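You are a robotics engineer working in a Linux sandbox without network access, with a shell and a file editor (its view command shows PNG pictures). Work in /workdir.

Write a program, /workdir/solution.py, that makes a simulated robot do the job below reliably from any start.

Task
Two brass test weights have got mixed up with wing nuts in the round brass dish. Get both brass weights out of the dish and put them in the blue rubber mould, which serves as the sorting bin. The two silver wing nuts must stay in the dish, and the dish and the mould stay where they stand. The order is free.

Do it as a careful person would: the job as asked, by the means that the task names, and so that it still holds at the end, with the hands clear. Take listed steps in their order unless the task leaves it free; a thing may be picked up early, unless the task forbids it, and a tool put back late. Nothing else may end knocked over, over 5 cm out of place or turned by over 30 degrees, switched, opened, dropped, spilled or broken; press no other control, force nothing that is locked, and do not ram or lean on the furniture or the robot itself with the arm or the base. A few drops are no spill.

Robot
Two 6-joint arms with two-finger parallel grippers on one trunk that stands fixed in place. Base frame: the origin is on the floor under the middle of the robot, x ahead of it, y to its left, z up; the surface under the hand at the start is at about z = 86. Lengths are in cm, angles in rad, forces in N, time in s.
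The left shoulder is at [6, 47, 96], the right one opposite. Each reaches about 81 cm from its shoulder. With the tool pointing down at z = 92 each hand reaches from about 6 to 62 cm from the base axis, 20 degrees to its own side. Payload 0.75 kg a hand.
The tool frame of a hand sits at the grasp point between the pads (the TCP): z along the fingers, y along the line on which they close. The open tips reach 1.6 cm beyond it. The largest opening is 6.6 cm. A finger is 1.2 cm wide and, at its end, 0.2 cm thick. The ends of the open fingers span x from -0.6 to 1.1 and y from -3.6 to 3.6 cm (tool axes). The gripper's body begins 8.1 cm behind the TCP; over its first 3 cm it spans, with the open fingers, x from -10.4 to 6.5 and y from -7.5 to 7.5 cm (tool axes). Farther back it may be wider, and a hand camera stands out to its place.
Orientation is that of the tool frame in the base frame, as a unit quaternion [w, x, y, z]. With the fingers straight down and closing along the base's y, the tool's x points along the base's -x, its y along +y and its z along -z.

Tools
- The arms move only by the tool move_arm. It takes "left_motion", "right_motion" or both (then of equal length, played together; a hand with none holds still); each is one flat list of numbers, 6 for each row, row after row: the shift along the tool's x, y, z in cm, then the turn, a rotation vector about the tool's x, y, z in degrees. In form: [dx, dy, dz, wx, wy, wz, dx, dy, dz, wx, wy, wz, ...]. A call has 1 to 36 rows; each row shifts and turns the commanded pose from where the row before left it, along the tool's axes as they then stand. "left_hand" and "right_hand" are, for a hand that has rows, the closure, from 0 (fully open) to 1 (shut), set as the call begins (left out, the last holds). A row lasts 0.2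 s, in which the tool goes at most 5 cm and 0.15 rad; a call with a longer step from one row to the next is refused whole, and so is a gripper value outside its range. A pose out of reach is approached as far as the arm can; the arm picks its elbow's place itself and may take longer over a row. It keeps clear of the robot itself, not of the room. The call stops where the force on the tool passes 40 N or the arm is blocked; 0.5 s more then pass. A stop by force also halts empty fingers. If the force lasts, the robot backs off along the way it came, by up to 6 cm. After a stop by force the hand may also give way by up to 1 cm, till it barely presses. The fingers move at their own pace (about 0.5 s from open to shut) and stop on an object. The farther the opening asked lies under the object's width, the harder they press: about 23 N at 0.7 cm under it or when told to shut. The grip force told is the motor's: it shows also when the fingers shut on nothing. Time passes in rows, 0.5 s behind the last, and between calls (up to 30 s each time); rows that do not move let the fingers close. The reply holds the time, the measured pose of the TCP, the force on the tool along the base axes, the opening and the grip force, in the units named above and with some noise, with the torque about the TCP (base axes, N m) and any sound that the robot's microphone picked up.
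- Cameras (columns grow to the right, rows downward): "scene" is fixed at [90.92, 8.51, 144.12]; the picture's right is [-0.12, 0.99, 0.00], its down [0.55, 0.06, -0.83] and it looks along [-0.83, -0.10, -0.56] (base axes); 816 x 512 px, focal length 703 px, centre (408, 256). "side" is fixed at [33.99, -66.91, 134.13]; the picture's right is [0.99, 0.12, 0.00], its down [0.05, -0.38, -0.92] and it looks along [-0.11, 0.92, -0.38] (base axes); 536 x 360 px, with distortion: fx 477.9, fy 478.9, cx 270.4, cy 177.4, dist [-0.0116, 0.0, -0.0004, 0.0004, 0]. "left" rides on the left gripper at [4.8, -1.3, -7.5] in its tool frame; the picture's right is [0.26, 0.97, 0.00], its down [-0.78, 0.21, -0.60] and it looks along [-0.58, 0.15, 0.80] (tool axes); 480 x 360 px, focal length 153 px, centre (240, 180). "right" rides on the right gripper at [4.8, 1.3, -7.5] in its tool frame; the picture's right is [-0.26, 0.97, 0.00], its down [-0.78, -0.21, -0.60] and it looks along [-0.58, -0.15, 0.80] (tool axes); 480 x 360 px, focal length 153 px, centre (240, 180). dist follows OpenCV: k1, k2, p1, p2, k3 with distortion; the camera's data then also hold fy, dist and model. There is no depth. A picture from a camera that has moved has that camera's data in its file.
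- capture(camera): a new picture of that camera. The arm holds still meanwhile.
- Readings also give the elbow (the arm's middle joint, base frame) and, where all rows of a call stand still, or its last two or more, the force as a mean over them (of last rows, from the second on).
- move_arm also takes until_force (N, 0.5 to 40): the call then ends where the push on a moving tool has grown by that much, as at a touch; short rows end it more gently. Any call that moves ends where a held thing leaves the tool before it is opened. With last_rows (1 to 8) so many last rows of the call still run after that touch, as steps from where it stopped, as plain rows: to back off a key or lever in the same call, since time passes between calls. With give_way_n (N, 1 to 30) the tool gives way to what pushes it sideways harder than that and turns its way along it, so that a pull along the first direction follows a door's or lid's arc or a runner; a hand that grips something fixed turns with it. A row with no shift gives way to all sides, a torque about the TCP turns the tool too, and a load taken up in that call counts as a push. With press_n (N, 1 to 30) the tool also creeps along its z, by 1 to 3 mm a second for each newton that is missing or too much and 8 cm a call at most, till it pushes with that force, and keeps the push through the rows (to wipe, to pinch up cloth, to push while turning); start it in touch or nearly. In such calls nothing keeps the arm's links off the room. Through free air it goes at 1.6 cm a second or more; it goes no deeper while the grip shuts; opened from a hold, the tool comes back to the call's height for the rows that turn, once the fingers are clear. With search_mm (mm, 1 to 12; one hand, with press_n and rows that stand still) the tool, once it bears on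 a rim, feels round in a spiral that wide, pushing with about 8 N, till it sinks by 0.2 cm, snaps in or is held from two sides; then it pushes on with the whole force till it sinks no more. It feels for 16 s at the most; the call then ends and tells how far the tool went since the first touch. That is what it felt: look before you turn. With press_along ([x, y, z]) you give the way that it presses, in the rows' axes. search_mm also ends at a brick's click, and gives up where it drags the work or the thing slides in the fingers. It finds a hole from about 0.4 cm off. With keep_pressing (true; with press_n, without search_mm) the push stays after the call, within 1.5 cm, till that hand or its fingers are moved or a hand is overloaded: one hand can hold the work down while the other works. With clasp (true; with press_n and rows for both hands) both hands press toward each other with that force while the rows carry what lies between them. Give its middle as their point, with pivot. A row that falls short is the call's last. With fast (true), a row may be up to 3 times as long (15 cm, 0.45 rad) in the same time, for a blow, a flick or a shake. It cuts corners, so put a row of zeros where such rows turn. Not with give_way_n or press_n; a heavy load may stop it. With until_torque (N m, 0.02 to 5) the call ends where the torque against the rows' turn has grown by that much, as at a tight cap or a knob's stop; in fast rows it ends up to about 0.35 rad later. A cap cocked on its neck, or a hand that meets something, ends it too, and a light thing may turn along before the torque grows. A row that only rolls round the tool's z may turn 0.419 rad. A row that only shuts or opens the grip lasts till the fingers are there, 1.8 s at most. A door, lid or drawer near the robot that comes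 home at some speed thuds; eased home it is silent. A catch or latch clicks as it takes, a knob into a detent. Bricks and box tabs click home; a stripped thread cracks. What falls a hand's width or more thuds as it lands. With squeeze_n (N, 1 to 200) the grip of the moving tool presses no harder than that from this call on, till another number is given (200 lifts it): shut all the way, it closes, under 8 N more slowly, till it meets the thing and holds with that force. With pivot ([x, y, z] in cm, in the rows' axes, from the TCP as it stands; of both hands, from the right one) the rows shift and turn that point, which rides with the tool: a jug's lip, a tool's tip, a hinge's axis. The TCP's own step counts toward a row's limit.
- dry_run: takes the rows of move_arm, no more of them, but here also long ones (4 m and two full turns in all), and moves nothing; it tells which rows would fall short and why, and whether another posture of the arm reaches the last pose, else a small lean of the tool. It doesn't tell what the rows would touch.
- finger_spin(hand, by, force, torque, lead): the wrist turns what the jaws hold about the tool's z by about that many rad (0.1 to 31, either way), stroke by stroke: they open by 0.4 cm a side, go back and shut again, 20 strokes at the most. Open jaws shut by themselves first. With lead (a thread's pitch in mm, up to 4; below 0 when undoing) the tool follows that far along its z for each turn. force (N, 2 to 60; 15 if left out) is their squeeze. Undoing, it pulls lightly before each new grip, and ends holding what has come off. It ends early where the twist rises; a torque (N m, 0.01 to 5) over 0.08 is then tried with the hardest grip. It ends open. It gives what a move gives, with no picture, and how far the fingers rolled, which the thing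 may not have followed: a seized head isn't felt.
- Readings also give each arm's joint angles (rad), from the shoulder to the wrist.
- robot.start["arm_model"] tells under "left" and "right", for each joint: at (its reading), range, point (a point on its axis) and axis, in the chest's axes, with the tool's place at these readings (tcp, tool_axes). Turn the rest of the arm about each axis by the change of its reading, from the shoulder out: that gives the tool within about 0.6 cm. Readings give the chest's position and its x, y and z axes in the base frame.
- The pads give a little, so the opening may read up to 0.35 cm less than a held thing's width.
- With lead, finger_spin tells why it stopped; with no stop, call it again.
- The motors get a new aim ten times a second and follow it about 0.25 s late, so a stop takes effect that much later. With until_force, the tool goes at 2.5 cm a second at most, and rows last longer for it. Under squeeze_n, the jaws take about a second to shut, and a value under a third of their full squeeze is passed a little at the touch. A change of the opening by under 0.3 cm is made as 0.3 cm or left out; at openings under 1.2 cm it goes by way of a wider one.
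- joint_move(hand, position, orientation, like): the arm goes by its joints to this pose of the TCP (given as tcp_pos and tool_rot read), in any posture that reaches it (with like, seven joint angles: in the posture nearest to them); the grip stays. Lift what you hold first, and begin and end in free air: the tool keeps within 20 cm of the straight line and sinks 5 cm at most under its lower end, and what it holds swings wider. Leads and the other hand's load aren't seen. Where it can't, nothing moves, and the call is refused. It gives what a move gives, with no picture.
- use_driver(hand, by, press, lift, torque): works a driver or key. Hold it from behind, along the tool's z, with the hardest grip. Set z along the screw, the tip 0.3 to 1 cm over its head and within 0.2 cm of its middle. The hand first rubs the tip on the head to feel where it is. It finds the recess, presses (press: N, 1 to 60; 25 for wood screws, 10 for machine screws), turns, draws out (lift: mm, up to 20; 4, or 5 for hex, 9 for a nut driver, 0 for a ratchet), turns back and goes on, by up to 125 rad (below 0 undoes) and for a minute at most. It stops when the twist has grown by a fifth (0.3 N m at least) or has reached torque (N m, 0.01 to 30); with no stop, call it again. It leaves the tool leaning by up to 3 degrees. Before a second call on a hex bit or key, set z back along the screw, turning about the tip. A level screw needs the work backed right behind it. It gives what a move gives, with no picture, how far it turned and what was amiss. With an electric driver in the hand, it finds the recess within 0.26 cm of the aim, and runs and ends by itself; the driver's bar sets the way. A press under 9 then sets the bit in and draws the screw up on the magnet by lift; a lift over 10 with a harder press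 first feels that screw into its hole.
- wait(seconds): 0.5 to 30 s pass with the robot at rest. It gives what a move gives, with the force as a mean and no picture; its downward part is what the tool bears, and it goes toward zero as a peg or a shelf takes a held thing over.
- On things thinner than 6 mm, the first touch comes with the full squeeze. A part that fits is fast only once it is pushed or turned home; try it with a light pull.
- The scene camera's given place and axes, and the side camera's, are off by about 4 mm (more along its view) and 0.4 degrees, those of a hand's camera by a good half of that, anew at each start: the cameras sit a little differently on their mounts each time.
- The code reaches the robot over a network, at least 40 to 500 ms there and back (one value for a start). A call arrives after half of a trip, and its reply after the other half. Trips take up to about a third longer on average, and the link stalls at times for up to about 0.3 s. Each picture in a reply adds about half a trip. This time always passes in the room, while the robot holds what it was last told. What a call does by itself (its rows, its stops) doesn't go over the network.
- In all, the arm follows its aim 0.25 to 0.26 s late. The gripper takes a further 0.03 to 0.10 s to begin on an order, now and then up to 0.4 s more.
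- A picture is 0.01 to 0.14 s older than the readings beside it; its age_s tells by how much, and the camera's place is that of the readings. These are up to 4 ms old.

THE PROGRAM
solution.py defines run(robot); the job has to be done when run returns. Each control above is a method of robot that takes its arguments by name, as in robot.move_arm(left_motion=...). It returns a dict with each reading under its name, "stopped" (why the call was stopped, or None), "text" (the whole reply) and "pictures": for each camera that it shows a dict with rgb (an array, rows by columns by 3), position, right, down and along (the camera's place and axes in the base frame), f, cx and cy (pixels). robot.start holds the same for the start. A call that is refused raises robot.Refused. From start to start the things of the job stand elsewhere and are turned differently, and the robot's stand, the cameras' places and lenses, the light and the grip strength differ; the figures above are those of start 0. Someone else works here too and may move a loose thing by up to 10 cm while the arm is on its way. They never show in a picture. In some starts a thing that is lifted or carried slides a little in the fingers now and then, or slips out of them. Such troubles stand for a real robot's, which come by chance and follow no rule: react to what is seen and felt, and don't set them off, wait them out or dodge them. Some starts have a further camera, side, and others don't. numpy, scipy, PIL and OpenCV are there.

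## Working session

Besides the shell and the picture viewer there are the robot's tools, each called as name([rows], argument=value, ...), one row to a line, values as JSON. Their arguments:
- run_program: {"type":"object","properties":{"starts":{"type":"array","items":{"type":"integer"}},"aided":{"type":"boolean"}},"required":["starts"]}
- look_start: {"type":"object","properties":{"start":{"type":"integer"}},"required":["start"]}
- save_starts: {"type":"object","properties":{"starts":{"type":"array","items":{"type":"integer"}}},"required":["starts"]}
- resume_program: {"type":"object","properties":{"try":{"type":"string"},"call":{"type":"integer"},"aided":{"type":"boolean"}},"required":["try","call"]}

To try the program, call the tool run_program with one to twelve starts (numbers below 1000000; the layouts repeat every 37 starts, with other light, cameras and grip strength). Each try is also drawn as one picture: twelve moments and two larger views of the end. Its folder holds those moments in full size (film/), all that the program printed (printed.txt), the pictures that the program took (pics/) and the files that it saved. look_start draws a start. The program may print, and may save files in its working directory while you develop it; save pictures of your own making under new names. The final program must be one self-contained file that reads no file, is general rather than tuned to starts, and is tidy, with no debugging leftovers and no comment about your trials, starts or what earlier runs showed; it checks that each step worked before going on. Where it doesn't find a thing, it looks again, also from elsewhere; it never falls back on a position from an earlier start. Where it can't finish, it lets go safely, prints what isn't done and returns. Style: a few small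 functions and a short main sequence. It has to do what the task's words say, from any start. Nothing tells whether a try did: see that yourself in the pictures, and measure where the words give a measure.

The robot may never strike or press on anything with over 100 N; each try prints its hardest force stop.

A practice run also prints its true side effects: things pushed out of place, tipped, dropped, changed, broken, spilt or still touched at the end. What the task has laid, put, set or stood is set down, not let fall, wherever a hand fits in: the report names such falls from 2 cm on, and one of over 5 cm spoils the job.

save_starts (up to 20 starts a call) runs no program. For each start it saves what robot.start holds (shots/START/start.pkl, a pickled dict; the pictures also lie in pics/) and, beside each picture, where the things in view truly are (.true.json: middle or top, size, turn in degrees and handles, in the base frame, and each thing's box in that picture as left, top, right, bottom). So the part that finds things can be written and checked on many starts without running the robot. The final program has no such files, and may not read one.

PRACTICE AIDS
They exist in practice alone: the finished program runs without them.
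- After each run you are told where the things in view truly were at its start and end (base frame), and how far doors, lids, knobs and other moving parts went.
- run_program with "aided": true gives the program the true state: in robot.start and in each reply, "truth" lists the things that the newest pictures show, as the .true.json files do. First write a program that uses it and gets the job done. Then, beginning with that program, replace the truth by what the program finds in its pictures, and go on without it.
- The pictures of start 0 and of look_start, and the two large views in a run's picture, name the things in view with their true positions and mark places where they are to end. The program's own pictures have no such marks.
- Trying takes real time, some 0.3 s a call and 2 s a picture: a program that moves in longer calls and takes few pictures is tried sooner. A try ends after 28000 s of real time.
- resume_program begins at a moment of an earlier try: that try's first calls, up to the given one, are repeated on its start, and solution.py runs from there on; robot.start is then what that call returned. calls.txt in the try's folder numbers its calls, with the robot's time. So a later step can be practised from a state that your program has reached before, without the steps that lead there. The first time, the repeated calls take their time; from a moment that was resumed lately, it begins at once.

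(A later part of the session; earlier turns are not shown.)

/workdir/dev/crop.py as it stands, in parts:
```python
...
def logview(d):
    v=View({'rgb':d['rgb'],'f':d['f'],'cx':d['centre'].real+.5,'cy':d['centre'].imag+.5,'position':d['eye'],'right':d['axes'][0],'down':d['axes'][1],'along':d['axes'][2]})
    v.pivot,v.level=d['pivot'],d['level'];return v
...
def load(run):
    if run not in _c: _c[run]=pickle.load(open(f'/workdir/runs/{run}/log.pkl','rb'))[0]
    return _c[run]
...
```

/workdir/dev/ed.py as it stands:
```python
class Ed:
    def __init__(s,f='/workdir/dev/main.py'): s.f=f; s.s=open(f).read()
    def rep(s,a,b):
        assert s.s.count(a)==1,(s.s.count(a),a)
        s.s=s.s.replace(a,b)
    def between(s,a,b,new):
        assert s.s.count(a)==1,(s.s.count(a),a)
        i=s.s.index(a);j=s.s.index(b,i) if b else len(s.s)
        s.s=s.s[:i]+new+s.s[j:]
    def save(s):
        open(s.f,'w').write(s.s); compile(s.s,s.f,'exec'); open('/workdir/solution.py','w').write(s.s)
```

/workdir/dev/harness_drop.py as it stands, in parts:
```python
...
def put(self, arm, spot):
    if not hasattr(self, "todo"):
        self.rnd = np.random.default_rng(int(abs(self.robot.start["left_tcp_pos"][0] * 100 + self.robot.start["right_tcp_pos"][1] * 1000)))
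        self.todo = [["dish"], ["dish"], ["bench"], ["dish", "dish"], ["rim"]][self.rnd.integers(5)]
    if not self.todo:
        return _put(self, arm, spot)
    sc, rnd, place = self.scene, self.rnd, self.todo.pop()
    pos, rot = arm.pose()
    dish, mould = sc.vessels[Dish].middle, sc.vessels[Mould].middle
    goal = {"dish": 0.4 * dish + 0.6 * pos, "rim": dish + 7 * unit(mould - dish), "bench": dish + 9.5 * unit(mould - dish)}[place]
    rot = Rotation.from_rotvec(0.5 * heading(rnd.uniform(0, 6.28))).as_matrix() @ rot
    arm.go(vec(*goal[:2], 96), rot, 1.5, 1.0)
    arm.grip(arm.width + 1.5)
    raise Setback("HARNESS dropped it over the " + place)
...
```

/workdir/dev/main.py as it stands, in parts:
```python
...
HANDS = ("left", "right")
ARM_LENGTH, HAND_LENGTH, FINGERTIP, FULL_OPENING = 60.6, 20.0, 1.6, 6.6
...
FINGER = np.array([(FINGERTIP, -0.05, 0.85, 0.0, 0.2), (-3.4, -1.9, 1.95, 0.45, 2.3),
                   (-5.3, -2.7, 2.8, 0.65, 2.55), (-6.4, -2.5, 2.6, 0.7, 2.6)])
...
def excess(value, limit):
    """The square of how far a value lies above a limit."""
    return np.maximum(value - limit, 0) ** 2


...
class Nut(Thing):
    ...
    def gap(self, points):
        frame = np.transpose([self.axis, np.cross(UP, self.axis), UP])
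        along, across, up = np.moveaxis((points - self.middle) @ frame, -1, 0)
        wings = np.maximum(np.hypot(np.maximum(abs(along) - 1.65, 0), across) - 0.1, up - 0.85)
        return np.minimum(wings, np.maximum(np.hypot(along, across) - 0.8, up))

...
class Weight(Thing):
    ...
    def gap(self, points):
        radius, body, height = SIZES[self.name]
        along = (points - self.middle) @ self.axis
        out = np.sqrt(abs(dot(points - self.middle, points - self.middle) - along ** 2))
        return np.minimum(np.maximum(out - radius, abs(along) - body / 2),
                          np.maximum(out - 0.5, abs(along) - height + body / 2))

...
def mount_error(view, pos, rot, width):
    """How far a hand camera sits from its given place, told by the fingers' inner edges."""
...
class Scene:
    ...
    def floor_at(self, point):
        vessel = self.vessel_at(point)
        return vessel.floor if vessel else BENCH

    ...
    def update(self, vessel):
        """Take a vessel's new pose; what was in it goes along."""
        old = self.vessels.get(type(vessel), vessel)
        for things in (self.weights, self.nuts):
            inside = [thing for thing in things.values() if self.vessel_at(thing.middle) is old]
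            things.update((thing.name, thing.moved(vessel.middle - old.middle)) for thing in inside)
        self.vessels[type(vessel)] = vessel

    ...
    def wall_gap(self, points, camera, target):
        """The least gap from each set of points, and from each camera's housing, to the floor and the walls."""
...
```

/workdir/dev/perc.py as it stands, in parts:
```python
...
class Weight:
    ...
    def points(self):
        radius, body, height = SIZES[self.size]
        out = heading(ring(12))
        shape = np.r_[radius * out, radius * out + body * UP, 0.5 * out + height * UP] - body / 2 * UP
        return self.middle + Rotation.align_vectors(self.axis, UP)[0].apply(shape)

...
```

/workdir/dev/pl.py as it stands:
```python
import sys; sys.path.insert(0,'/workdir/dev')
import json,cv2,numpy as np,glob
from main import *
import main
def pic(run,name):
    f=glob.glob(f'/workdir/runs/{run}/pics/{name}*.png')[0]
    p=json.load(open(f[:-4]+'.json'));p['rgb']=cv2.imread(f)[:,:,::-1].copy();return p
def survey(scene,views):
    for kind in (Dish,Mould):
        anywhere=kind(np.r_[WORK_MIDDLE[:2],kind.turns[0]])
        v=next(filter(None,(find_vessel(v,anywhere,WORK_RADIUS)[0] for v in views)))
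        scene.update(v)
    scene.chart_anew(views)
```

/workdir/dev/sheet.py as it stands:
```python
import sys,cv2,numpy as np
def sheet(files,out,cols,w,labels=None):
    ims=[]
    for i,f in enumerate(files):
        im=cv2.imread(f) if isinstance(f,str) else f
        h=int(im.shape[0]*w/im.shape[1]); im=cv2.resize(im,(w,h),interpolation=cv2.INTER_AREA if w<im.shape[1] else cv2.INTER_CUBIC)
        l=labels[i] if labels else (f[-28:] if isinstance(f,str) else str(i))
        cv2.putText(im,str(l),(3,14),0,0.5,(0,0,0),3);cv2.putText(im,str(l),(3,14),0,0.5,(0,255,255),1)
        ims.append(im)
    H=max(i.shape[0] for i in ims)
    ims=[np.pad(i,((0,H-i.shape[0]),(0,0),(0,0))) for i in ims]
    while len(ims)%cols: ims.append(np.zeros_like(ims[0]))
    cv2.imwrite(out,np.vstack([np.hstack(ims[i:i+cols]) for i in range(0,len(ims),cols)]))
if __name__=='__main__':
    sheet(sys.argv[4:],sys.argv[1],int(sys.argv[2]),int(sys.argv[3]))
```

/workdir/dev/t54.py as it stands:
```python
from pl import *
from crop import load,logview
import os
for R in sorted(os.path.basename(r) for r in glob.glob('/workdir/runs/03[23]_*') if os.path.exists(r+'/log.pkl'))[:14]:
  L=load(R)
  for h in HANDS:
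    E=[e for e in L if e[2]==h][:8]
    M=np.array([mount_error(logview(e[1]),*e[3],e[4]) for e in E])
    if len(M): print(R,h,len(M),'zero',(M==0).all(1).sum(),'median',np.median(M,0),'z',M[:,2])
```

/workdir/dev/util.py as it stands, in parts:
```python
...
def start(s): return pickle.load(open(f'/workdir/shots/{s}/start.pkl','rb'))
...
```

```bash
cd /workdir/dev; ls /workdir/runs/*/log.pkl | awk -F/ '{print $4}' | tr '\n' ' ' | tail -c 900; sed -i 's/03\[23\]_/02[3-9]_/' t54.py; echo; python3 t54.py
```

```text
2_start31 022_start34 022_start36 023_start39 023_start44 023_start47 023_start50 023_start51 023_start52 023_start53 023_start54 023_start55 023_start69 024_start13 024_start3 024_start32 025_start32 026_start106 026_start143 026_start50 026_start69 026_start81 026_start84 029_start38 029_start42 029_start43 029_start46 029_start48 029_start49 029_start56 029_start60 029_start64 029_start67 029_start72 029_start87 030_start200 030_start201 030_start202 030_start203 030_start204 030_start205 030_start206 030_start207 030_start208 030_start209 030_start210 030_start211 031_start212 031_start213 031_start214 031_start215 031_start216 031_start217 031_start218 031_start219 031_start220 031_start221 031_start222 031_start223 034_start206 034_start208 034_start212 034_start231 036_start242 036_start246 042_start242 042_start246 043_start240 043_start246 045_start257 046_start257 047_start254 
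023_start39 right 8 zero 0 median [-0.09 -0.02  0.17] z [ 0.17 -0.02  0.23  0.17  0.16  0.02  0.16  0.23]
023_start44 right 8 zero 0 median [ 0.09 -0.01  0.28] z [0.26 0.12 0.33 0.34 0.26 0.31 0.22 0.36]
023_start47 left 1 zero 0 median [ 0.11 -0.01  0.15] z [0.15]
023_start47 right 8 zero 0 median [ 0.07 -0.02  0.25] z [ 0.19  0.13  0.35  0.35  0.38 -0.14  0.25  0.25]
023_start50 left 4 zero 0 median [ 0.02 -0.05 -0.16] z [-0.17 -0.14 -0.13 -0.2 ]
023_start50 right 8 zero 0 median [0.03 0.02 0.14] z [ 0.11  0.19  0.12  0.    0.26 -0.12  0.16  0.16]
023_start51 right 8 zero 0 median [ 0.04  0.01 -0.06] z [-0.1   0.24 -0.1  -0.02 -0.25  0.4   0.32 -0.3 ]
023_start52 right 8 zero 0 median [0.05 0.   0.24] z [ 0.29  0.15 -0.2   0.37  0.35  0.07  0.36  0.19]
023_start53 left 8 zero 0 median [ 0.03 -0.01 -0.06] z [-0.09 -0.03 -0.13 -0.15 -0.14  0.38  0.47  0.33]
023_start53 right 8 zero 0 median [ 0.04 -0.04  0.12] z [ 0.01 -0.04  0.26  0.24  0.21 -0.05  0.12  0.13]
023_start54 right 8 zero 0 median [ 0.04 -0.02  0.23] z [0.2  0.01 0.33 0.16 0.25 0.31 0.22 0.26]
023_start55 right 8 zero 0 median [-0.01  0.01  0.11] z [ 0.15  0.33 -0.08  0.07 -0.07  0.07  0.43  0.44]
023_start69 left 8 zero 0 median [0.07 0.   0.15] z [-0.04  0.14  0.21  0.18  0.26 -0.11  0.09  0.16]
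023_start69 right 8 zero 0 median [0.06 0.01 0.19] z [ 0.    0.06  0.12  0.28  0.35  0.27  0.33 -0.13]
024_start13 right 7 zero 0 median [0.05 0.   0.32] z [-0.03  0.35 -0.02  0.37  0.36  0.32  0.3 ]
024_start3 right 7 zero 0 median [ 0.03 -0.03  0.  ] z [ 0.16  0.15 -0.04  0.    0.18 -0.07 -0.01]
025_start32 right 7 zero 0 median [-0.    0.01  0.17] z [ 0.28  0.28 -0.01  0.22  0.07  0.17  0.1 ]
```

```bash
cd /workdir/dev; cat > t54.py <<'E'
from pl import *
from crop import load,logview
import os
for R in sorted(os.path.basename(r) for r in glob.glob('/workdir/runs/03[01]_*') if os.path.exists(r+'/log.pkl')):
  L=load(R)
  for h in HANDS[1:]:
    out=f'{R} {h} '
    for lo,hi in ((6,7),(3,5)):
        E=[e for e in L if e[2]==h and lo<e[4]<hi][:4]
        M=np.array([mount_error(logview(e[1]),*e[3],e[4]) for e in E])
        if len(M): out+=f' w{lo}: {np.median(M,0)} z {M[:,2]}'
    print(out)
E
python3 t54.py
```

```text
030_start200 right  w6: [ 0.07 -0.01  0.17] z [0.12 0.22 0.23 0.12] w3: [0.06 0.   0.07] z [0.26 0.03 0.12 0.02]
030_start201 right  w6: [-0.    0.01  0.01] z [-0.01 -0.03  0.03  0.23] w3: [ 0.1  -0.01  0.17] z [0.3  0.13 0.2  0.14]
030_start202 right  w6: [ 0.04 -0.02  0.13] z [ 0.13  0.13 -0.12  0.19] w3: [-0.    0.02  0.16] z [0.22 0.17 0.09 0.15]
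030_start203 right  w6: [-0.01  0.02  0.04] z [0.   0.07 0.02 0.07] w3: [-0.03  0.02  0.04] z [0.3  0.02 0.01 0.05]
030_start204 right  w6: [ 0.01  0.02 -0.  ] z [-0.02  0.07  0.01 -0.03]
030_start205 right  w6: [0.03 0.02 0.03] z [-0.01  0.11  0.03] w3: [0.12 0.02 0.17] z [0.09 0.19 0.15 0.25]
030_start206 right  w6: [ 0.06  0.05 -0.02] z [ 0.13 -0.11 -0.13  0.08] w3: [0.05 0.02 0.05] z [ 0.2  -0.19 -0.09  0.18]
030_start207 right  w6: [0.02 0.05 0.08] z [ 0.16 -0.06  0.    0.24] w3: [-0.07  0.01  0.05] z [ 0.32  0.04  0.07 -0.07]
030_start208 right  w6: [-0.01 -0.   -0.11] z [-0.07 -0.11 -0.11 -0.14] w3: [-0.03 -0.02 -0.02] z [ 0.22  0.01 -0.11 -0.05]
030_start209 right 
030_start210 right 
030_start211 right  w6: [-0.04 -0.   -0.05] z [-0.11 -0.05  0.01] w3: [0.02 0.01 0.11] z [0.05 0.14 0.09 0.13]
031_start212 right  w6: [-0.01  0.01 -0.1 ] z [-0.07 -0.11 -0.12 -0.1 ] w3: [0.14 0.   0.14] z [0.19 0.12 0.13 0.14]
031_start213 right  w6: [ 0.07 -0.02  0.09] z [0.17 0.04 0.07 0.11] w3: [-0.05 -0.02 -0.05] z [ 0.19 -0.23 -0.09 -0.  ]
031_start214 right  w6: [ 0.05  0.01 -0.02] z [ 0.1  -0.27 -0.11  0.06] w3: [-0.04 -0.02  0.02] z [ 0.3  -0.04 -0.03  0.06]
031_start215 right  w6: [-0.02 -0.03  0.03] z [0.03 0.02 0.25 0.02] w3: [ 0.02 -0.02  0.17] z [ 0.17 -0.18  0.22  0.18]
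031_start216 right  w6: [ 0.01  0.01 -0.05] z [ 0.03 -0.04 -0.08 -0.06] w3: [-0.06 -0.01  0.01] z [ 0.22  0.07 -0.05 -0.07]
031_start217 right  w6: [0.08 0.01 0.3 ] z [0.3  0.21 0.32 0.29]
031_start218 right  w6: [0.   0.03 0.07] z [0.16 0.02 0.01 0.12] w3: [-0.    0.01 -0.04] z [ 0.22 -0.12 -0.19  0.05]
031_start219 right  w6: [0.06 0.01 0.09] z [ 0.08 -0.1   0.13  0.09] w3: [0.03 0.02 0.15] z [ 0.22 -0.13  0.11  0.18]
031_start220 right  w6: [0.08 0.03 0.1 ] z [0.08 0.04 0.13 0.12] w3: [0.06 0.   0.21] z [0.21 0.05 0.2  0.21]
031_start221 right  w6: [-0.01  0.02  0.02] z [ 0.09 -0.03 -0.03  0.08] w3: [-0.06 -0.02  0.15] z [ 0.24 -0.03  0.13  0.18]
031_start222 right  w6: [ 0.07  0.01 -0.07] z [ 0.05 -0.2 ]
031_start223 right  w6: [-0.    0.01 -0.02] z [-0.04  0.29 -0.02] w3: [0.04 0.03 0.05] z [ 0.05  0.06  0.06 -0.02]
```

```bash
cd /workdir/dev; cat > t55.py <<'E'
from pl import *
from crop import load,logview
import os
for R in ['030_start200','030_start203','031_start214','031_start220','046_start257','047_start254']:
  L=load(R)
  E=[e for e in L if e[2]=='right']
  O=np.array([(e[1]['eye']-e[3][0])@e[3][1] for e in E])
  d=np.linalg.norm(O-np.median(O,0),axis=1)
  print(R,np.median(O,0),len(O),np.sort(d)[::-1][:8])
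E
python3 t55.py; cat /workdir/runs/047_start254/calls.txt | sed -n 26,40p; ls /workdir/runs/047_start254/pics | head -30 | tr '\n' ' '
```

```text
030_start200 [ 5.05  1.26 -7.77] 20 [0.24 0.11 0.1  0.09 0.08 0.08 0.07 0.07]
030_start203 [ 4.47  1.11 -7.52] 18 [0.09 0.08 0.06 0.05 0.05 0.04 0.04 0.04]
031_start214 [ 4.85  1.19 -7.7 ] 18 [0.1  0.08 0.07 0.06 0.06 0.05 0.05 0.05]
031_start220 [ 4.68  1.44 -7.67] 19 [0.07 0.06 0.05 0.05 0.04 0.04 0.03 0.03]
046_start257 [ 5.11  1.49 -7.27] 40 [0.21 0.1  0.1  0.07 0.06 0.06 0.06 0.06]
047_start254 [ 5.24  1.3  -7.18] 90 [0.12 0.12 0.12 0.11 0.11 0.11 0.1  0.1 ]
26 50.1 s move_arm
27 52.4 s move_arm
28 54.5 s move_arm
29 55.9 s move_arm
30 60.2 s move_arm
31 60.5 s capture
32 61.1 s capture
33 61.6 s capture
34 62.1 s capture
35 62.8 s capture
36 63.4 s capture
37 66.1 s move_arm
38 69.8 s move_arm
39 71.3 s move_arm
40 71.7 s capture
040_left.json 040_left.png 041_right.json 041_right.png 043_scene.json 043_scene.png 044_side.json 044_side.png 045_scene.json 045_scene.png 046_side.json 046_side.png 051_right.json 051_right.png 058_left.json 058_left.png 062_scene.json 062_scene.png 063_side.json 063_side.png 067_right.json 067_right.png 072_right.json 072_right.png 075_right.json 075_right.png 077_right.json 077_right.png 082_right.json 082_right.png 
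```

```bash
cd /workdir/dev && python3 - <<'E'
from ed import Ed
e=Ed()
e.rep("np.arange(FINGERTIP, -5.5, -0.4))[:, 1::2]","np.linspace(FINGERTIP, FINGER[-1, 0], 21))[:, 1::2]")
e.rep("fingers[:, 8::9]","fingers[:, 6::7]")
e.rep('''        """The least gap from each set of points, and from each camera's housing, to the floor and the walls."""
        z = points[..., 2]
        gaps = [z - self.floor_at(target) + 0.4]
''','''        """The least gap from each set of points, and from each camera's housing, to the vessels' walls."""
        z, gaps = points[..., 2], []
''')
e.rep('''        gap = self.wall_gap(np.concatenate([fingers, body] + load, 1), camera, goal if load else thing.middle)
''','''        hand, target = np.concatenate([fingers, body] + load, 1), goal if load else thing.middle
        gaps = np.array([self.wall_gap(hand, camera, target), hand[..., 2].min(1) - self.floor_at(target) + 0.4])
''')
e.rep("cost = (10 * excess(0.8, gap) + 60 * excess(-0.1, gap) + 2 * np.log1p(tall)","cost = (sum(10 * excess(0.8, gaps) + 60 * excess(-0.1, gaps)) + 2 * np.log1p(tall)")
e.rep('self.info = f"gap {gap[0]:.2f} tall','self.info = f"gap {gaps[0, 0]:.2f} floor {gaps[1, 0] - 0.4:.2f} tall')
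e.rep("""    if "left" not in robot.start["pictures"]:  # DBG
""","""    if "left" not in robot.start["pictures"]:  # DBG
        robot.start.update(robot.wait(seconds=2))  # DBG
""")
e.save()
E
cp main.py ../solution.py; cat harness_drop.py >> ../solution.py; python3 - <<'E'
s=open('/workdir/solution.py').read()
s=s.replace('[["dish"], ["dish"], ["bench"], ["dish", "dish"], ["rim"]][self.rnd.integers(5)]','["dish", "dish"]')
open('/workdir/solution.py','w').write(s);compile(s,'s','exec')
E
tail -18 ../solution.py | head -8
```

```text
_put = Job.put
def put(self, arm, spot):
    if not hasattr(self, "todo"):
        self.rnd = np.random.default_rng(int(abs(self.robot.start["left_tcp_pos"][0] * 100 + self.robot.start["right_tcp_pos"][1] * 1000)))
        self.todo = ["dish", "dish"]
    if not self.todo:
```

run_program(starts=[32,35,13,17,10,2])

```text
start 32: the program ran to its end; ended at 1113 s after 609 calls; force stops 2, the hardest at 40 N; side effects: wing nuts was pushed out of place; wing nuts was pushed out of place; picture: runs/049_start32/film.png
truly, at the start (base frame, cm): middle test weight middle [63.3, -5.1, 88.0], turned 5.0 degrees; soap mould middle [49.9, 10.9, 88.5], turned -43.0 degrees; large test weight middle [58.7, -9.5, 88.2], turned 5.0 degrees; vice crank middle [32.4, -56.1, 94.3], turned to 0.0 degrees (shut 0.0, open 360.0); bench vice jaw middle [43.7, -55.1, 94.3], slid to 0.0 (shut 0.0, open 5.6); mounting block middle [47.4, -78.8, 87.5], turned 19.0 degrees; diesel generator fuel cock middle [26.7, -79.1, 82.0], turned to -0.0 degrees (shut 0.0, open 90.0); diesel injector middle [41.7, 29.1, 92.5], turned 5.0 degrees; diesel generator tank lid middle [13.4, -91.5, 94.7], turned to -0.0 degrees (shut 0.0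, open 100.0); diesel injector middle [41.3, 33.1, 92.5], turned 5.0 degrees; mounting block middle [55.4, -78.1, 87.5], turned 12.0 degrees; diesel injector middle [40.9, 37.1, 92.5], turned 5.0 degrees; injector rack middle [41.1, 35.1, 88.0], turned 5.0 degrees; diesel injector middle [40.6, 41.0, 92.5], turned 5.0 degrees; wing nut middle [58.3, -5.0, 87.2], turned 5.0 degrees; diesel generator ignition switch middle [17.1, -65.5, 69.5], turned to 0.0 degrees (shut 0.0, open 70.0)
truly, at the end (base frame, cm): middle test weight middle [49.4, 12.4, 87.6], turned 134.0 degrees; soap mould middle [49.9, 10.8, 88.5], turned -43.0 degrees; large test weight middle [51.0, 9.8, 87.8], turned -137.0 degrees; diesel injector middle [41.3, 33.1, 92.5], turned 5.0 degrees; diesel injector middle [40.9, 37.1, 92.5], turned 5.0 degrees; diesel injector middle [41.7, 29.1, 92.5], turned 5.0 degrees; diesel injector middle [40.6, 41.0, 92.5], turned 5.0 degrees; injector rack middle [41.1, 35.1, 88.0], turned 5.0 degrees; vice crank middle [32.4, -56.1, 94.3], turned to 0.0 degrees (shut 0.0, open 360.0); workshop rag middle [45.3, -31.5, 86.1], its own corners [[39.0, -41.4, 86.1], [53.6, -39.5, 86.1], [51.4, -22.0, 86.1], [36.8, -23.9, 86.2]], 100% lying open; bench vice jaw middle [43.7, -55.1, 94.3], slid to 0.0 (shut 0.0, open 5.6); rusty pipe nipple middle [38.3, 54.7, 87.3], turned 95.0 degrees; rusty coach bolt middle [37.3, 60.3, 86.9], turned 95.0 degrees; rusty hinge strap middle [37.2, 66.9, 86.4], turned 95.0 degrees; blow booth door middle [66.4, -32.1, 97.7], turned to -0.0 degrees (shut 0.0, open 105.0); injector tester pump lever middle [68.0, 29.5, 109.9], turned to -0.0 degrees (shut 0.0, open 40.0)
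truly, parts that move: vice crank turns from 0 (shut) to 360 (open) degrees: 0 at the start, 0 to 0 on the way, 0 at the end; bench vice jaw slides from 0 (shut) to 56 (open) mm: 0 at the start, 0 to 0 on the way, 0 at the end; diesel generator fuel cock turns from 0 (shut) to 90 (open) degrees: -0 at the start, -0 to -0 on the way, -0 at the end; diesel generator tank lid turns from 0 (shut) to 100 (open) degrees: -0 at the start, -0 to -0 on the way, -0 at the end; diesel generator ignition switch turns from 0 (shut) to 70 (open) degrees: 0 at the start, 0 to 0 on the way, 0 at the end; blow booth door turns from 0 (shut) to 105 (open) degrees: 0 at the start, 0 to 0 on the way, -0 at the end; injector tester pump lever turns from 0 (shut) to 40 (open) degrees: -0 at the start, -0 to -0 on the way, -0 at the end; battery charger switch turns from 0 (shut) to 70 (open) degrees: -0 at the start, -0 to -0 on the way, -0 at the end
Looking again: the fingers did not get round the weight.
Looking again: the weight slipped out.
Looking again: HARNESS dropped it over the dish.
Looking again: the small weight is no longer where it was.
Looking again: the grip missed the weight.
Looking again: the fingers did not get round the weight.
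Looking again: the fingers did not get round the weight.
Looking again: the fingers did not get round the weight.
Looking again: HARNESS dropped it over the dish.
Looking again: the right hand is blocked on its way down.
Looking again: the fingers did not get round the weight.
Looking again: the grip missed the weight.
Looking again: the right hand is blocked on its way down.
Looking again: the right hand is blocked on its way down.
Looking again: the right hand is blocked on its way down.
Looking again: the right hand is blocked on its way down.
Looking again: the small weight is no longer where it was.
Looking again: the weight slipped out.
Looking again: the right hand is blocked on its way down.
Looking again: no arm can turn the wing nut back.
The large weight is in the mould.
The small weight is in the mould.
A wing nut is not seen lying in the dish as before.

start 35: the program ran to its end; ended at 384 s after 241 calls; force stops 0; side effects: wing nuts was pushed out of place; picture: runs/049_start35/film.png
truly, at the start (base frame, cm): middle test weight middle [61.7, -14.4, 88.0], turned -6.0 degrees; soap mould middle [50.1, 4.6, 88.5], turned -53.0 degrees; large test weight middle [56.3, -17.8, 88.2], turned -6.0 degrees; diesel injector middle [47.6, 23.4, 92.5], turned -6.0 degrees; workshop rag middle [39.3, -36.7, 86.1], its own corners [[31.0, -45.2, 86.1], [45.8, -46.2, 86.1], [47.1, -28.6, 86.1], [32.4, -27.6, 86.2]], 100% lying open; diesel injector middle [48.1, 27.4, 92.5], turned -6.0 degrees; wing nut middle [56.8, -13.3, 87.2], turned -6.0 degrees; diesel injector middle [48.5, 31.3, 92.5], turned -6.0 degrees; brass dish middle [59.0, -16.1, 88.9], turned -6.0 degrees; injector rack middle [48.3, 29.3, 88.0], turned -6.0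 degrees; diesel injector middle [48.9, 35.3, 92.5], turned -6.0 degrees; wing nut middle [61.2, -18.8, 87.2], turned -6.0 degrees; blow booth door middle [59.8, -41.5, 97.7], turned to 0.0 degrees (shut 0.0, open 105.0); battery charger switch middle [68.3, -17.1, 90.5], turned to -0.0 degrees (shut 0.0, open 70.0); vice crank middle [21.7, -58.3, 94.3], turned to 0.0 degrees (shut 0.0, open 360.0); bench vice jaw middle [33.0, -59.5, 94.3], slid to 0.0 (shut 0.0, open 5.6)
truly, at the end (base frame, cm): middle test weight middle [51.1, 4.1, 88.1], turned 10.0 degrees; soap mould middle [49.3, 4.2, 88.5], turned -48.0 degrees; large test weight middle [47.3, 5.1, 87.8], turned -46.0 degrees; workshop rag middle [39.3, -36.7, 86.1], its own corners [[31.0, -45.2, 86.1], [45.8, -46.2, 86.1], [47.1, -28.6, 86.1], [32.4, -27.6, 86.2]], 100% lying open; vice crank middle [21.7, -58.3, 94.3], turned to 0.0 degrees (shut 0.0, open 360.0); diesel injector middle [48.5, 31.3, 92.5], turned -6.0 degrees; diesel injector middle [48.1, 27.4, 92.5], turned -6.0 degrees; diesel injector middle [48.9, 35.3, 92.5], turned -6.0 degrees; diesel injector middle [47.6, 23.4, 92.5], turned -6.0 degrees; bench vice jaw middle [33.0, -59.5, 94.3], slid to 0.0 (shut 0.0, open 5.6); injector rack middle [48.3, 29.3, 88.0], turned -6.0 degrees; rusty pipe nipple middle [49.4, 49.1, 87.3], turned 84.0 degrees; blow booth door middle [59.8, -41.5, 97.7], turned to -0.0 degrees (shut 0.0, open 105.0); rusty coach bolt middle [49.5, 54.9, 86.9], turned 84.0 degrees; brass dish middle [59.0, -16.1, 88.9], turned -6.0 degrees; wing nut middle [56.6, -11.3, 87.2], turned 31.0 degrees
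truly, parts that move: blow booth door turns from 0 (shut) to 105 (open) degrees: 0 at the start, 0 to 0 on the way, -0 at the end; battery charger switch turns from 0 (shut) to 70 (open) degrees: -0 at the start, -0 to -0 on the way, -0 at the end; vice crank turns from 0 (shut) to 360 (open) degrees: 0 at the start, 0 to 0 on the way, 0 at the end; bench vice jaw slides from 0 (shut) to 56 (open) mm: 0 at the start, 0 to 0 on the way, 0 at the end; blow booth air valve turns from 0 (shut) to 90 (open) degrees: 0 at the start, 0 to 0 on the way, 0 at the end; injector tester pump lever turns from 0 (shut) to 40 (open) degrees: -0 at the start, -0 to -0 on the way, -0 at the end; pressure pipe union turns from 0 (shut) to 85 (open) degrees: 85 at the start, 85 to 85 on the way, 85 at the end; gauge valve turns from 0 (shut) to 90 (open) degrees: 0 at the start, 0 to 0 on the way, 0 at the end
Looking again: HARNESS dropped it over the dish.
Looking again: HARNESS dropped it over the dish.
Looking again: no arm can turn the wing nut back.
Looking again: no arm can turn the wing nut back.
Looking again: no arm can turn the wing nut back.
Looking again: no arm can turn the wing nut back.
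Looking again: no arm can turn the wing nut back.
Looking again: no arm can turn the wing nut back.
Looking again: no arm can turn the wing nut back.
Looking again: no arm can turn the wing nut back.
Looking again: no arm can turn the wing nut back.
Looking again: no arm can turn the wing nut back.
Looking again: no arm can turn the wing nut back.
Looking again: no arm can turn the wing nut back.
Looking again: no arm can turn the wing nut back.
Looking again: no arm can turn the wing nut back.
Looking again: no arm can turn the wing nut back.
Looking again: no arm can turn the wing nut back.
Looking again: no arm can turn the wing nut back.
Looking again: no arm can turn the wing nut back.
The large weight is in the mould.
The small weight is in the mould.
A wing nut is not seen lying in the dish as before.

start 13: the program ran to its end; ended at 298 s after 191 calls; force stops 0; side effects: none; picture: runs/049_start13/film.png
truly, at the start (base frame, cm): middle test weight middle [62.5, -15.7, 88.0], turned -6.0 degrees; soap mould middle [47.4, 0.6, 88.5], turned 61.0 degrees; large test weight middle [57.1, -19.2, 88.2], turned -6.0 degrees; diesel injector middle [50.3, 21.7, 92.5], turned -6.0 degrees; workshop rag middle [42.7, -38.6, 86.1], its own corners [[34.6, -47.2, 86.1], [49.3, -48.0, 86.1], [50.5, -30.3, 86.1], [35.8, -29.5, 86.2]], 100% lying open; diesel injector middle [50.7, 25.6, 92.5], turned -6.0 degrees; diesel injector middle [51.1, 29.6, 92.5], turned -6.0 degrees; wing nut middle [57.6, -14.7, 87.2], turned -6.0 degrees; brass dish middle [59.8, -17.4, 88.9], turned -6.0 degrees; injector rack middle [50.9, 27.6, 88.0], turned -6.0 degrees; diesel injector middle [51.5, 33.6, 92.5], turned -6.0 degrees; wing nut middle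 [62.1, -20.2, 87.2], turned -6.0 degrees; blow booth door middle [63.3, -43.1, 97.7], turned to 0.0 degrees (shut 0.0, open 105.0); vice crank middle [25.4, -60.3, 94.3], turned to 0.0 degrees (shut 0.0, open 360.0)
truly, at the end (base frame, cm): middle test weight middle [48.6, 2.2, 88.1], turned 14.0 degrees; soap mould middle [47.4, 0.6, 88.5], turned 61.0 degrees; large test weight middle [47.8, -0.9, 87.8], turned 91.0 degrees; workshop rag middle [42.7, -38.6, 86.1], its own corners [[34.6, -47.2, 86.1], [49.3, -48.0, 86.1], [50.5, -30.3, 86.1], [35.8, -29.5, 86.2]], 100% lying open; vice crank middle [25.4, -60.3, 94.3], turned to 0.0 degrees (shut 0.0, open 360.0); diesel injector middle [51.1, 29.6, 92.5], turned -6.0 degrees; diesel injector middle [51.5, 33.6, 92.5], turned -6.0 degrees; diesel injector middle [50.7, 25.6, 92.5], turned -6.0 degrees; diesel injector middle [50.3, 21.7, 92.5], turned -6.0 degrees; bench vice jaw middle [36.7, -61.4, 94.3], slid to 0.0 (shut 0.0, open 5.6); injector rack middle [50.9, 27.6, 88.0], turned -6.0 degrees; rusty pipe nipple middle [51.8, 47.4, 87.3], turned 84.0 degrees; rusty coach bolt middle [51.8, 53.2, 86.9], turned 85.0 degrees; blow booth door middle [63.3, -43.1, 97.7], turned to 0.0 degrees (shut 0.0, open 105.0); brass dish middle [60.1, -18.5, 88.9], turned -9.0 degrees; wing nut middle [61.9, -23.4, 87.2], turned -1.0 degrees
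truly, parts that move: blow booth door turns from 0 (shut) to 105 (open) degrees: 0 at the start, 0 to 0 on the way, 0 at the end; vice crank turns from 0 (shut) to 360 (open) degrees: 0 at the start, 0 to 0 on the way, 0 at the end; bench vice jaw slides from 0 (shut) to 56 (open) mm: 0 at the start, 0 to 0 on the way, 0 at the end; battery charger switch turns from 0 (shut) to 70 (open) degrees: -0 at the start, -0 to -0 on the way, -0 at the end; injector tester pump lever turns from 0 (shut) to 40 (open) degrees: -0 at the start, -0 to -0 on the way, -0 at the end; pressure pipe union turns from 0 (shut) to 85 (open) degrees: 85 at the start, 85 to 85 on the way, 85 at the end
Looking again: HARNESS dropped it over the dish.
Looking again: the grip missed the weight.
Looking again: HARNESS dropped it over the dish.
The large weight is in the mould.
The small weight is in the mould.

start 17: the program ran to its end; ended at 250 s after 154 calls; force stops 0; side effects: wing nuts tipped; wing nuts was pushed out of place; picture: runs/049_start17/film.png
truly, at the start (base frame, cm): middle test weight middle [58.8, -15.3, 88.0], turned -2.0 degrees; soap mould middle [49.5, 6.2, 88.5], turned -60.0 degrees; large test weight middle [53.7, -19.1, 88.2], turned -2.0 degrees; diesel injector middle [47.7, 21.2, 92.5], turned -2.0 degrees; diesel injector middle [47.8, 25.2, 92.5], turned -2.0 degrees; diesel injector middle [48.0, 29.2, 92.5], turned -2.0 degrees; injector rack middle [47.9, 27.2, 88.0], turned -2.0 degrees; workshop rag middle [43.5, -39.3, 86.1], its own corners [[35.9, -48.4, 86.1], [50.6, -48.3, 86.1], [50.8, -30.7, 86.1], [36.0, -30.7, 86.2]], 100% lying open; diesel injector middle [48.1, 33.2, 92.5], turned -2.0 degrees; wing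 nut middle [53.9, -14.6, 87.2], turned -2.0 degrees; brass dish middle [56.3, -17.2, 88.9], turned -2.0 degrees; wing nut middle [58.7, -19.7, 87.2], turned -2.0 degrees; blow booth door middle [64.3, -42.7, 97.7], turned to 0.0 degrees (shut 0.0, open 105.0)
truly, at the end (base frame, cm): middle test weight middle [51.5, 5.5, 88.1], turned 6.0 degrees; soap mould middle [49.3, 6.2, 88.5], turned -59.0 degrees; large test weight middle [48.3, 7.9, 87.8], turned 132.0 degrees; diesel injector middle [48.1, 33.2, 92.5], turned -2.0 degrees; diesel injector middle [48.0, 29.2, 92.5], turned -2.0 degrees; diesel injector middle [47.8, 25.2, 92.5], turned -2.0 degrees; workshop rag middle [43.5, -39.3, 86.1], its own corners [[35.9, -48.4, 86.1], [50.6, -48.3, 86.1], [50.8, -30.7, 86.1], [36.0, -30.7, 86.2]], 100% lying open; diesel injector middle [47.7, 21.2, 92.5], turned -2.0 degrees; vice crank middle [27.5, -62.1, 94.3], turned to 0.0 degrees (shut 0.0, open 360.0); injector rack middle [47.9, 27.2, 88.0], turned -2.0 degrees; rusty pipe nipple middle [47.7, 47.0, 87.3], turned 88.0 degrees; bench vice jaw middle [38.8, -62.5, 94.3], slid to 0.0 (shut 0.0, open 5.6); rusty coach bolt middle [47.3, 52.8, 86.9], turned 88.0 degrees; brass dish middle [56.3, -17.2, 88.9], turned -2.0 degrees; rusty hinge strap middle [48.1, 59.2, 86.4], turned 88.0 degrees; blow booth door middle [64.3, -42.7, 97.7], turned to 0.0 degrees (shut 0.0, open 105.0)
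truly, parts that move: blow booth door turns from 0 (shut) to 105 (open) degrees: 0 at the start, 0 to 0 on the way, 0 at the end; vice crank turns from 0 (shut) to 360 (open) degrees: 0 at the start, 0 to 0 on the way, 0 at the end; bench vice jaw slides from 0 (shut) to 56 (open) mm: 0 at the start, 0 to 0 on the way, 0 at the end; battery charger switch turns from 0 (shut) to 70 (open) degrees: -0 at the start, -0 to -0 on the way, -0 at the end; injector tester pump lever turns from 0 (shut) to 40 (open) degrees: -0 at the start, -0 to -0 on the way, -0 at the end; pressure pipe union turns from 0 (shut) to 85 (open) degrees: 85 at the start, 85 to 85 on the way, 85 at the end
Looking again: HARNESS dropped it over the dish.
Looking again: HARNESS dropped it over the dish.
The large weight is in the mould.
The small weight is in the mould.
A wing nut is not seen lying in the dish as before.

start 10: the program ran to its end; ended at 241 s after 152 calls; force stops 5, the hardest at 40 N; side effects: none; picture: runs/049_start10/film.png
truly, at the start (base frame, cm): middle test weight middle [64.2, -5.1, 88.0], turned 5.0 degrees; soap mould middle [53.9, 6.6, 88.5], turned 172.0 degrees; large test weight middle [59.6, -9.5, 88.2], turned 5.0 degrees; diesel injector middle [42.2, 29.0, 92.5], turned 5.0 degrees; diesel injector middle [41.8, 33.0, 92.5], turned 5.0 degrees; diesel injector middle [41.4, 37.0, 92.5], turned 5.0 degrees; workshop rag middle [46.0, -31.6, 86.1], its own corners [[39.7, -41.5, 86.1], [54.3, -39.6, 86.1], [52.1, -22.0, 86.1], [37.5, -24.0, 86.2]], 100% lying open; injector rack middle [41.6, 35.0, 88.0], turned 5.0 degrees; diesel injector middle [41.1, 41.0, 92.5], turned 5.0 degrees; wing nut middle [59.2, -5.1,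 87.2], turned 5.0 degrees; brass dish middle [61.9, -7.3, 88.9], turned 5.0 degrees
truly, at the end (base frame, cm): middle test weight middle [55.7, 7.5, 88.1], turned -30.0 degrees; soap mould middle [53.9, 6.6, 88.5], turned 172.0 degrees; large test weight middle [51.7, 7.2, 88.3], turned 26.0 degrees; diesel injector middle [41.8, 33.0, 92.5], turned 5.0 degrees; diesel injector middle [41.4, 37.0, 92.5], turned 5.0 degrees; diesel injector middle [42.2, 29.0, 92.5], turned 5.0 degrees; diesel injector middle [41.1, 41.0, 92.5], turned 5.0 degrees; injector rack middle [41.6, 35.0, 88.0], turned 5.0 degrees; vice crank middle [33.1, -56.2, 94.3], turned to 0.0 degrees (shut 0.0, open 360.0); workshop rag middle [46.0, -31.6, 86.1], its own corners [[39.7, -41.5, 86.1], [54.3, -39.6, 86.1], [52.1, -22.0, 86.1], [37.5, -24.0, 86.2]], 100% lying open; bench vice jaw middle [44.4, -55.1, 94.3], slid to 0.0 (shut 0.0, open 5.6); rusty pipe nipple middle [38.8, 54.6, 87.3], turned 95.0 degrees; rusty coach bolt middle [37.7, 60.2, 86.9], turned 95.0 degrees; rusty hinge strap middle [37.6, 66.7, 86.4], turned 95.0 degrees; blow booth door middle [67.1, -32.1, 97.7], turned to 0.0 degrees (shut 0.0, open 105.0)
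truly, parts that move: vice crank turns from 0 (shut) to 360 (open) degrees: 0 at the start, 0 to 0 on the way, 0 at the end; bench vice jaw slides from 0 (shut) to 56 (open) mm: 0 at the start, 0 to 0 on the way, 0 at the end; blow booth door turns from 0 (shut) to 105 (open) degrees: 0 at the start, 0 to 0 on the way, 0 at the end; battery charger switch turns from 0 (shut) to 70 (open) degrees: -0 at the start, -0 to -0 on the way, -0 at the end; injector tester pump lever turns from 0 (shut) to 40 (open) degrees: -0 at the start, -0 to -0 on the way, -0 at the end; blow booth air valve turns from 0 (shut) to 90 (open) degrees: 0 at the start, 0 to 0 on the way, 0 at the end; pressure pipe union turns from 0 (shut) to 85 (open) degrees: 85 at the start, 85 to 85 on the way, 85 at the end; gauge valve turns from 0 (shut) to 90 (open) degrees: 0 at the start, 0 to 0 on the way, 0 at the end
Looking again: HARNESS dropped it over the dish.
Looking again: the right hand is blocked on its way down.
Looking again: the right hand is blocked on its way down.
Looking again: the right hand is blocked on its way down.
Looking again: HARNESS dropped it over the dish.
The large weight is in the mould.
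The small weight is in the mould.

start 2: the program ran to its end; ended at 369 s after 247 calls; force stops 0; side effects: wing nuts tipped; wing nuts was pushed out of place; wing nuts was pushed out of place; wing nuts is still touched; wing nuts was to be left alone; wing nuts was to be left alone; picture: runs/049_start2/film.png
truly, at the start (base frame, cm): middle test weight middle [57.1, -6.6, 88.0], turned 3.0 degrees; soap mould middle [43.8, 5.6, 88.5], turned 30.0 degrees; large test weight middle [52.2, -10.8, 88.2], turned 3.0 degrees; workshop rag middle [44.4, -31.9, 86.1], its own corners [[37.6, -41.6, 86.1], [52.3, -40.3, 86.1], [51.0, -22.6, 86.1], [36.3, -24.0, 86.2]], 100% lying open; diesel injector middle [43.4, 28.8, 92.5], turned 3.0 degrees; wing nut middle [52.0, -6.3, 87.2], turned 3.0 degrees; brass dish middle [54.7, -8.7, 88.9], turned 3.0 degrees; diesel injector middle [43.2, 32.8, 92.5], turned 3.0 degrees; wing nut middle [57.3, -11.1, 87.2], turned 3.0 degrees; diesel injector middle [43.0, 36.8, 92.5], turned 3.0 degrees; injector rack middle [43.1, 34.8, 88.0], turned 3.0 degrees; blow booth door middle [65.5, -33.4, 97.7], turned to 0.0 degrees (shut 0.0, open 105.0); diesel injector middle [42.8, 40.8, 92.5], turned 3.0 degrees; vice crank middle [30.4, -55.9, 94.3], turned to 0.0 degrees (shut 0.0, open 360.0); bench vice jaw middle [41.8, -55.4, 94.3], slid to 0.0 (shut 0.0, open 5.6); battery charger switch middle [70.1, -8.0, 90.5], turned to -0.0 degrees (shut 0.0, open 70.0)
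truly, at the end (base frame, cm): middle test weight middle [49.7, 9.1, 88.4], turned 80.0 degrees; soap mould middle [46.1, 6.3, 88.5], turned 31.0 degrees; large test weight middle [47.0, 5.6, 87.8], turned 179.0 degrees; wing nut middle [23.0, -33.5, 106.2], turned 129.0 degrees; diesel injector middle [43.2, 32.8, 92.5], turned 3.0 degrees; diesel injector middle [43.0, 36.8, 92.5], turned 3.0 degrees; diesel injector middle [43.4, 28.8, 92.5], turned 3.0 degrees; diesel injector middle [42.8, 40.8, 92.5], turned 3.0 degrees; vice crank middle [30.4, -55.9, 94.3], turned to 0.0 degrees (shut 0.0, open 360.0); injector rack middle [43.1, 34.8, 88.0], turned 3.0 degrees; workshop rag middle [44.4, -31.9, 86.1], its own corners [[37.6, -41.6, 86.1], [52.3, -40.3, 86.1], [51.0, -22.6, 86.1], [36.3, -24.0, 86.2]], 100% lying open; bench vice jaw middle [41.8, -55.4, 94.3], slid to 0.0 (shut 0.0, open 5.6); rusty pipe nipple middle [41.2, 54.5, 87.3], turned 93.0 degrees; rusty coach bolt middle [40.3, 60.2, 86.9], turned 93.0 degrees; blow booth door middle [65.5, -33.4, 97.7], turned to 0.0 degrees (shut 0.0, open 105.0); rusty hinge strap middle [40.6, 66.7, 86.4], turned 93.0 degrees
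truly, parts that move: blow booth door turns from 0 (shut) to 105 (open) degrees: 0 at the start, 0 to 0 on the way, 0 at the end; vice crank turns from 0 (shut) to 360 (open) degrees: 0 at the start, 0 to 0 on the way, 0 at the end; bench vice jaw slides from 0 (shut) to 56 (open) mm: 0 at the start, 0 to 0 on the way, 0 at the end; battery charger switch turns from 0 (shut) to 70 (open) degrees: -0 at the start, -0 to -0 on the way, -0 at the end; injector tester pump lever turns from 0 (shut) to 40 (open) degrees: -0 at the start, -0 to -0 on the way, -0 at the end; pressure pipe union turns from 0 (shut) to 85 (open) degrees: 85 at the start, 85 to 85 on the way, 85 at the end
Looking again: the grip missed the weight.
Looking again: HARNESS dropped it over the dish.
Looking again: HARNESS dropped it over the dish.
The large weight is in the mould.
The small weight is in the mould.
A wing nut is not seen lying in the dish as before.
```

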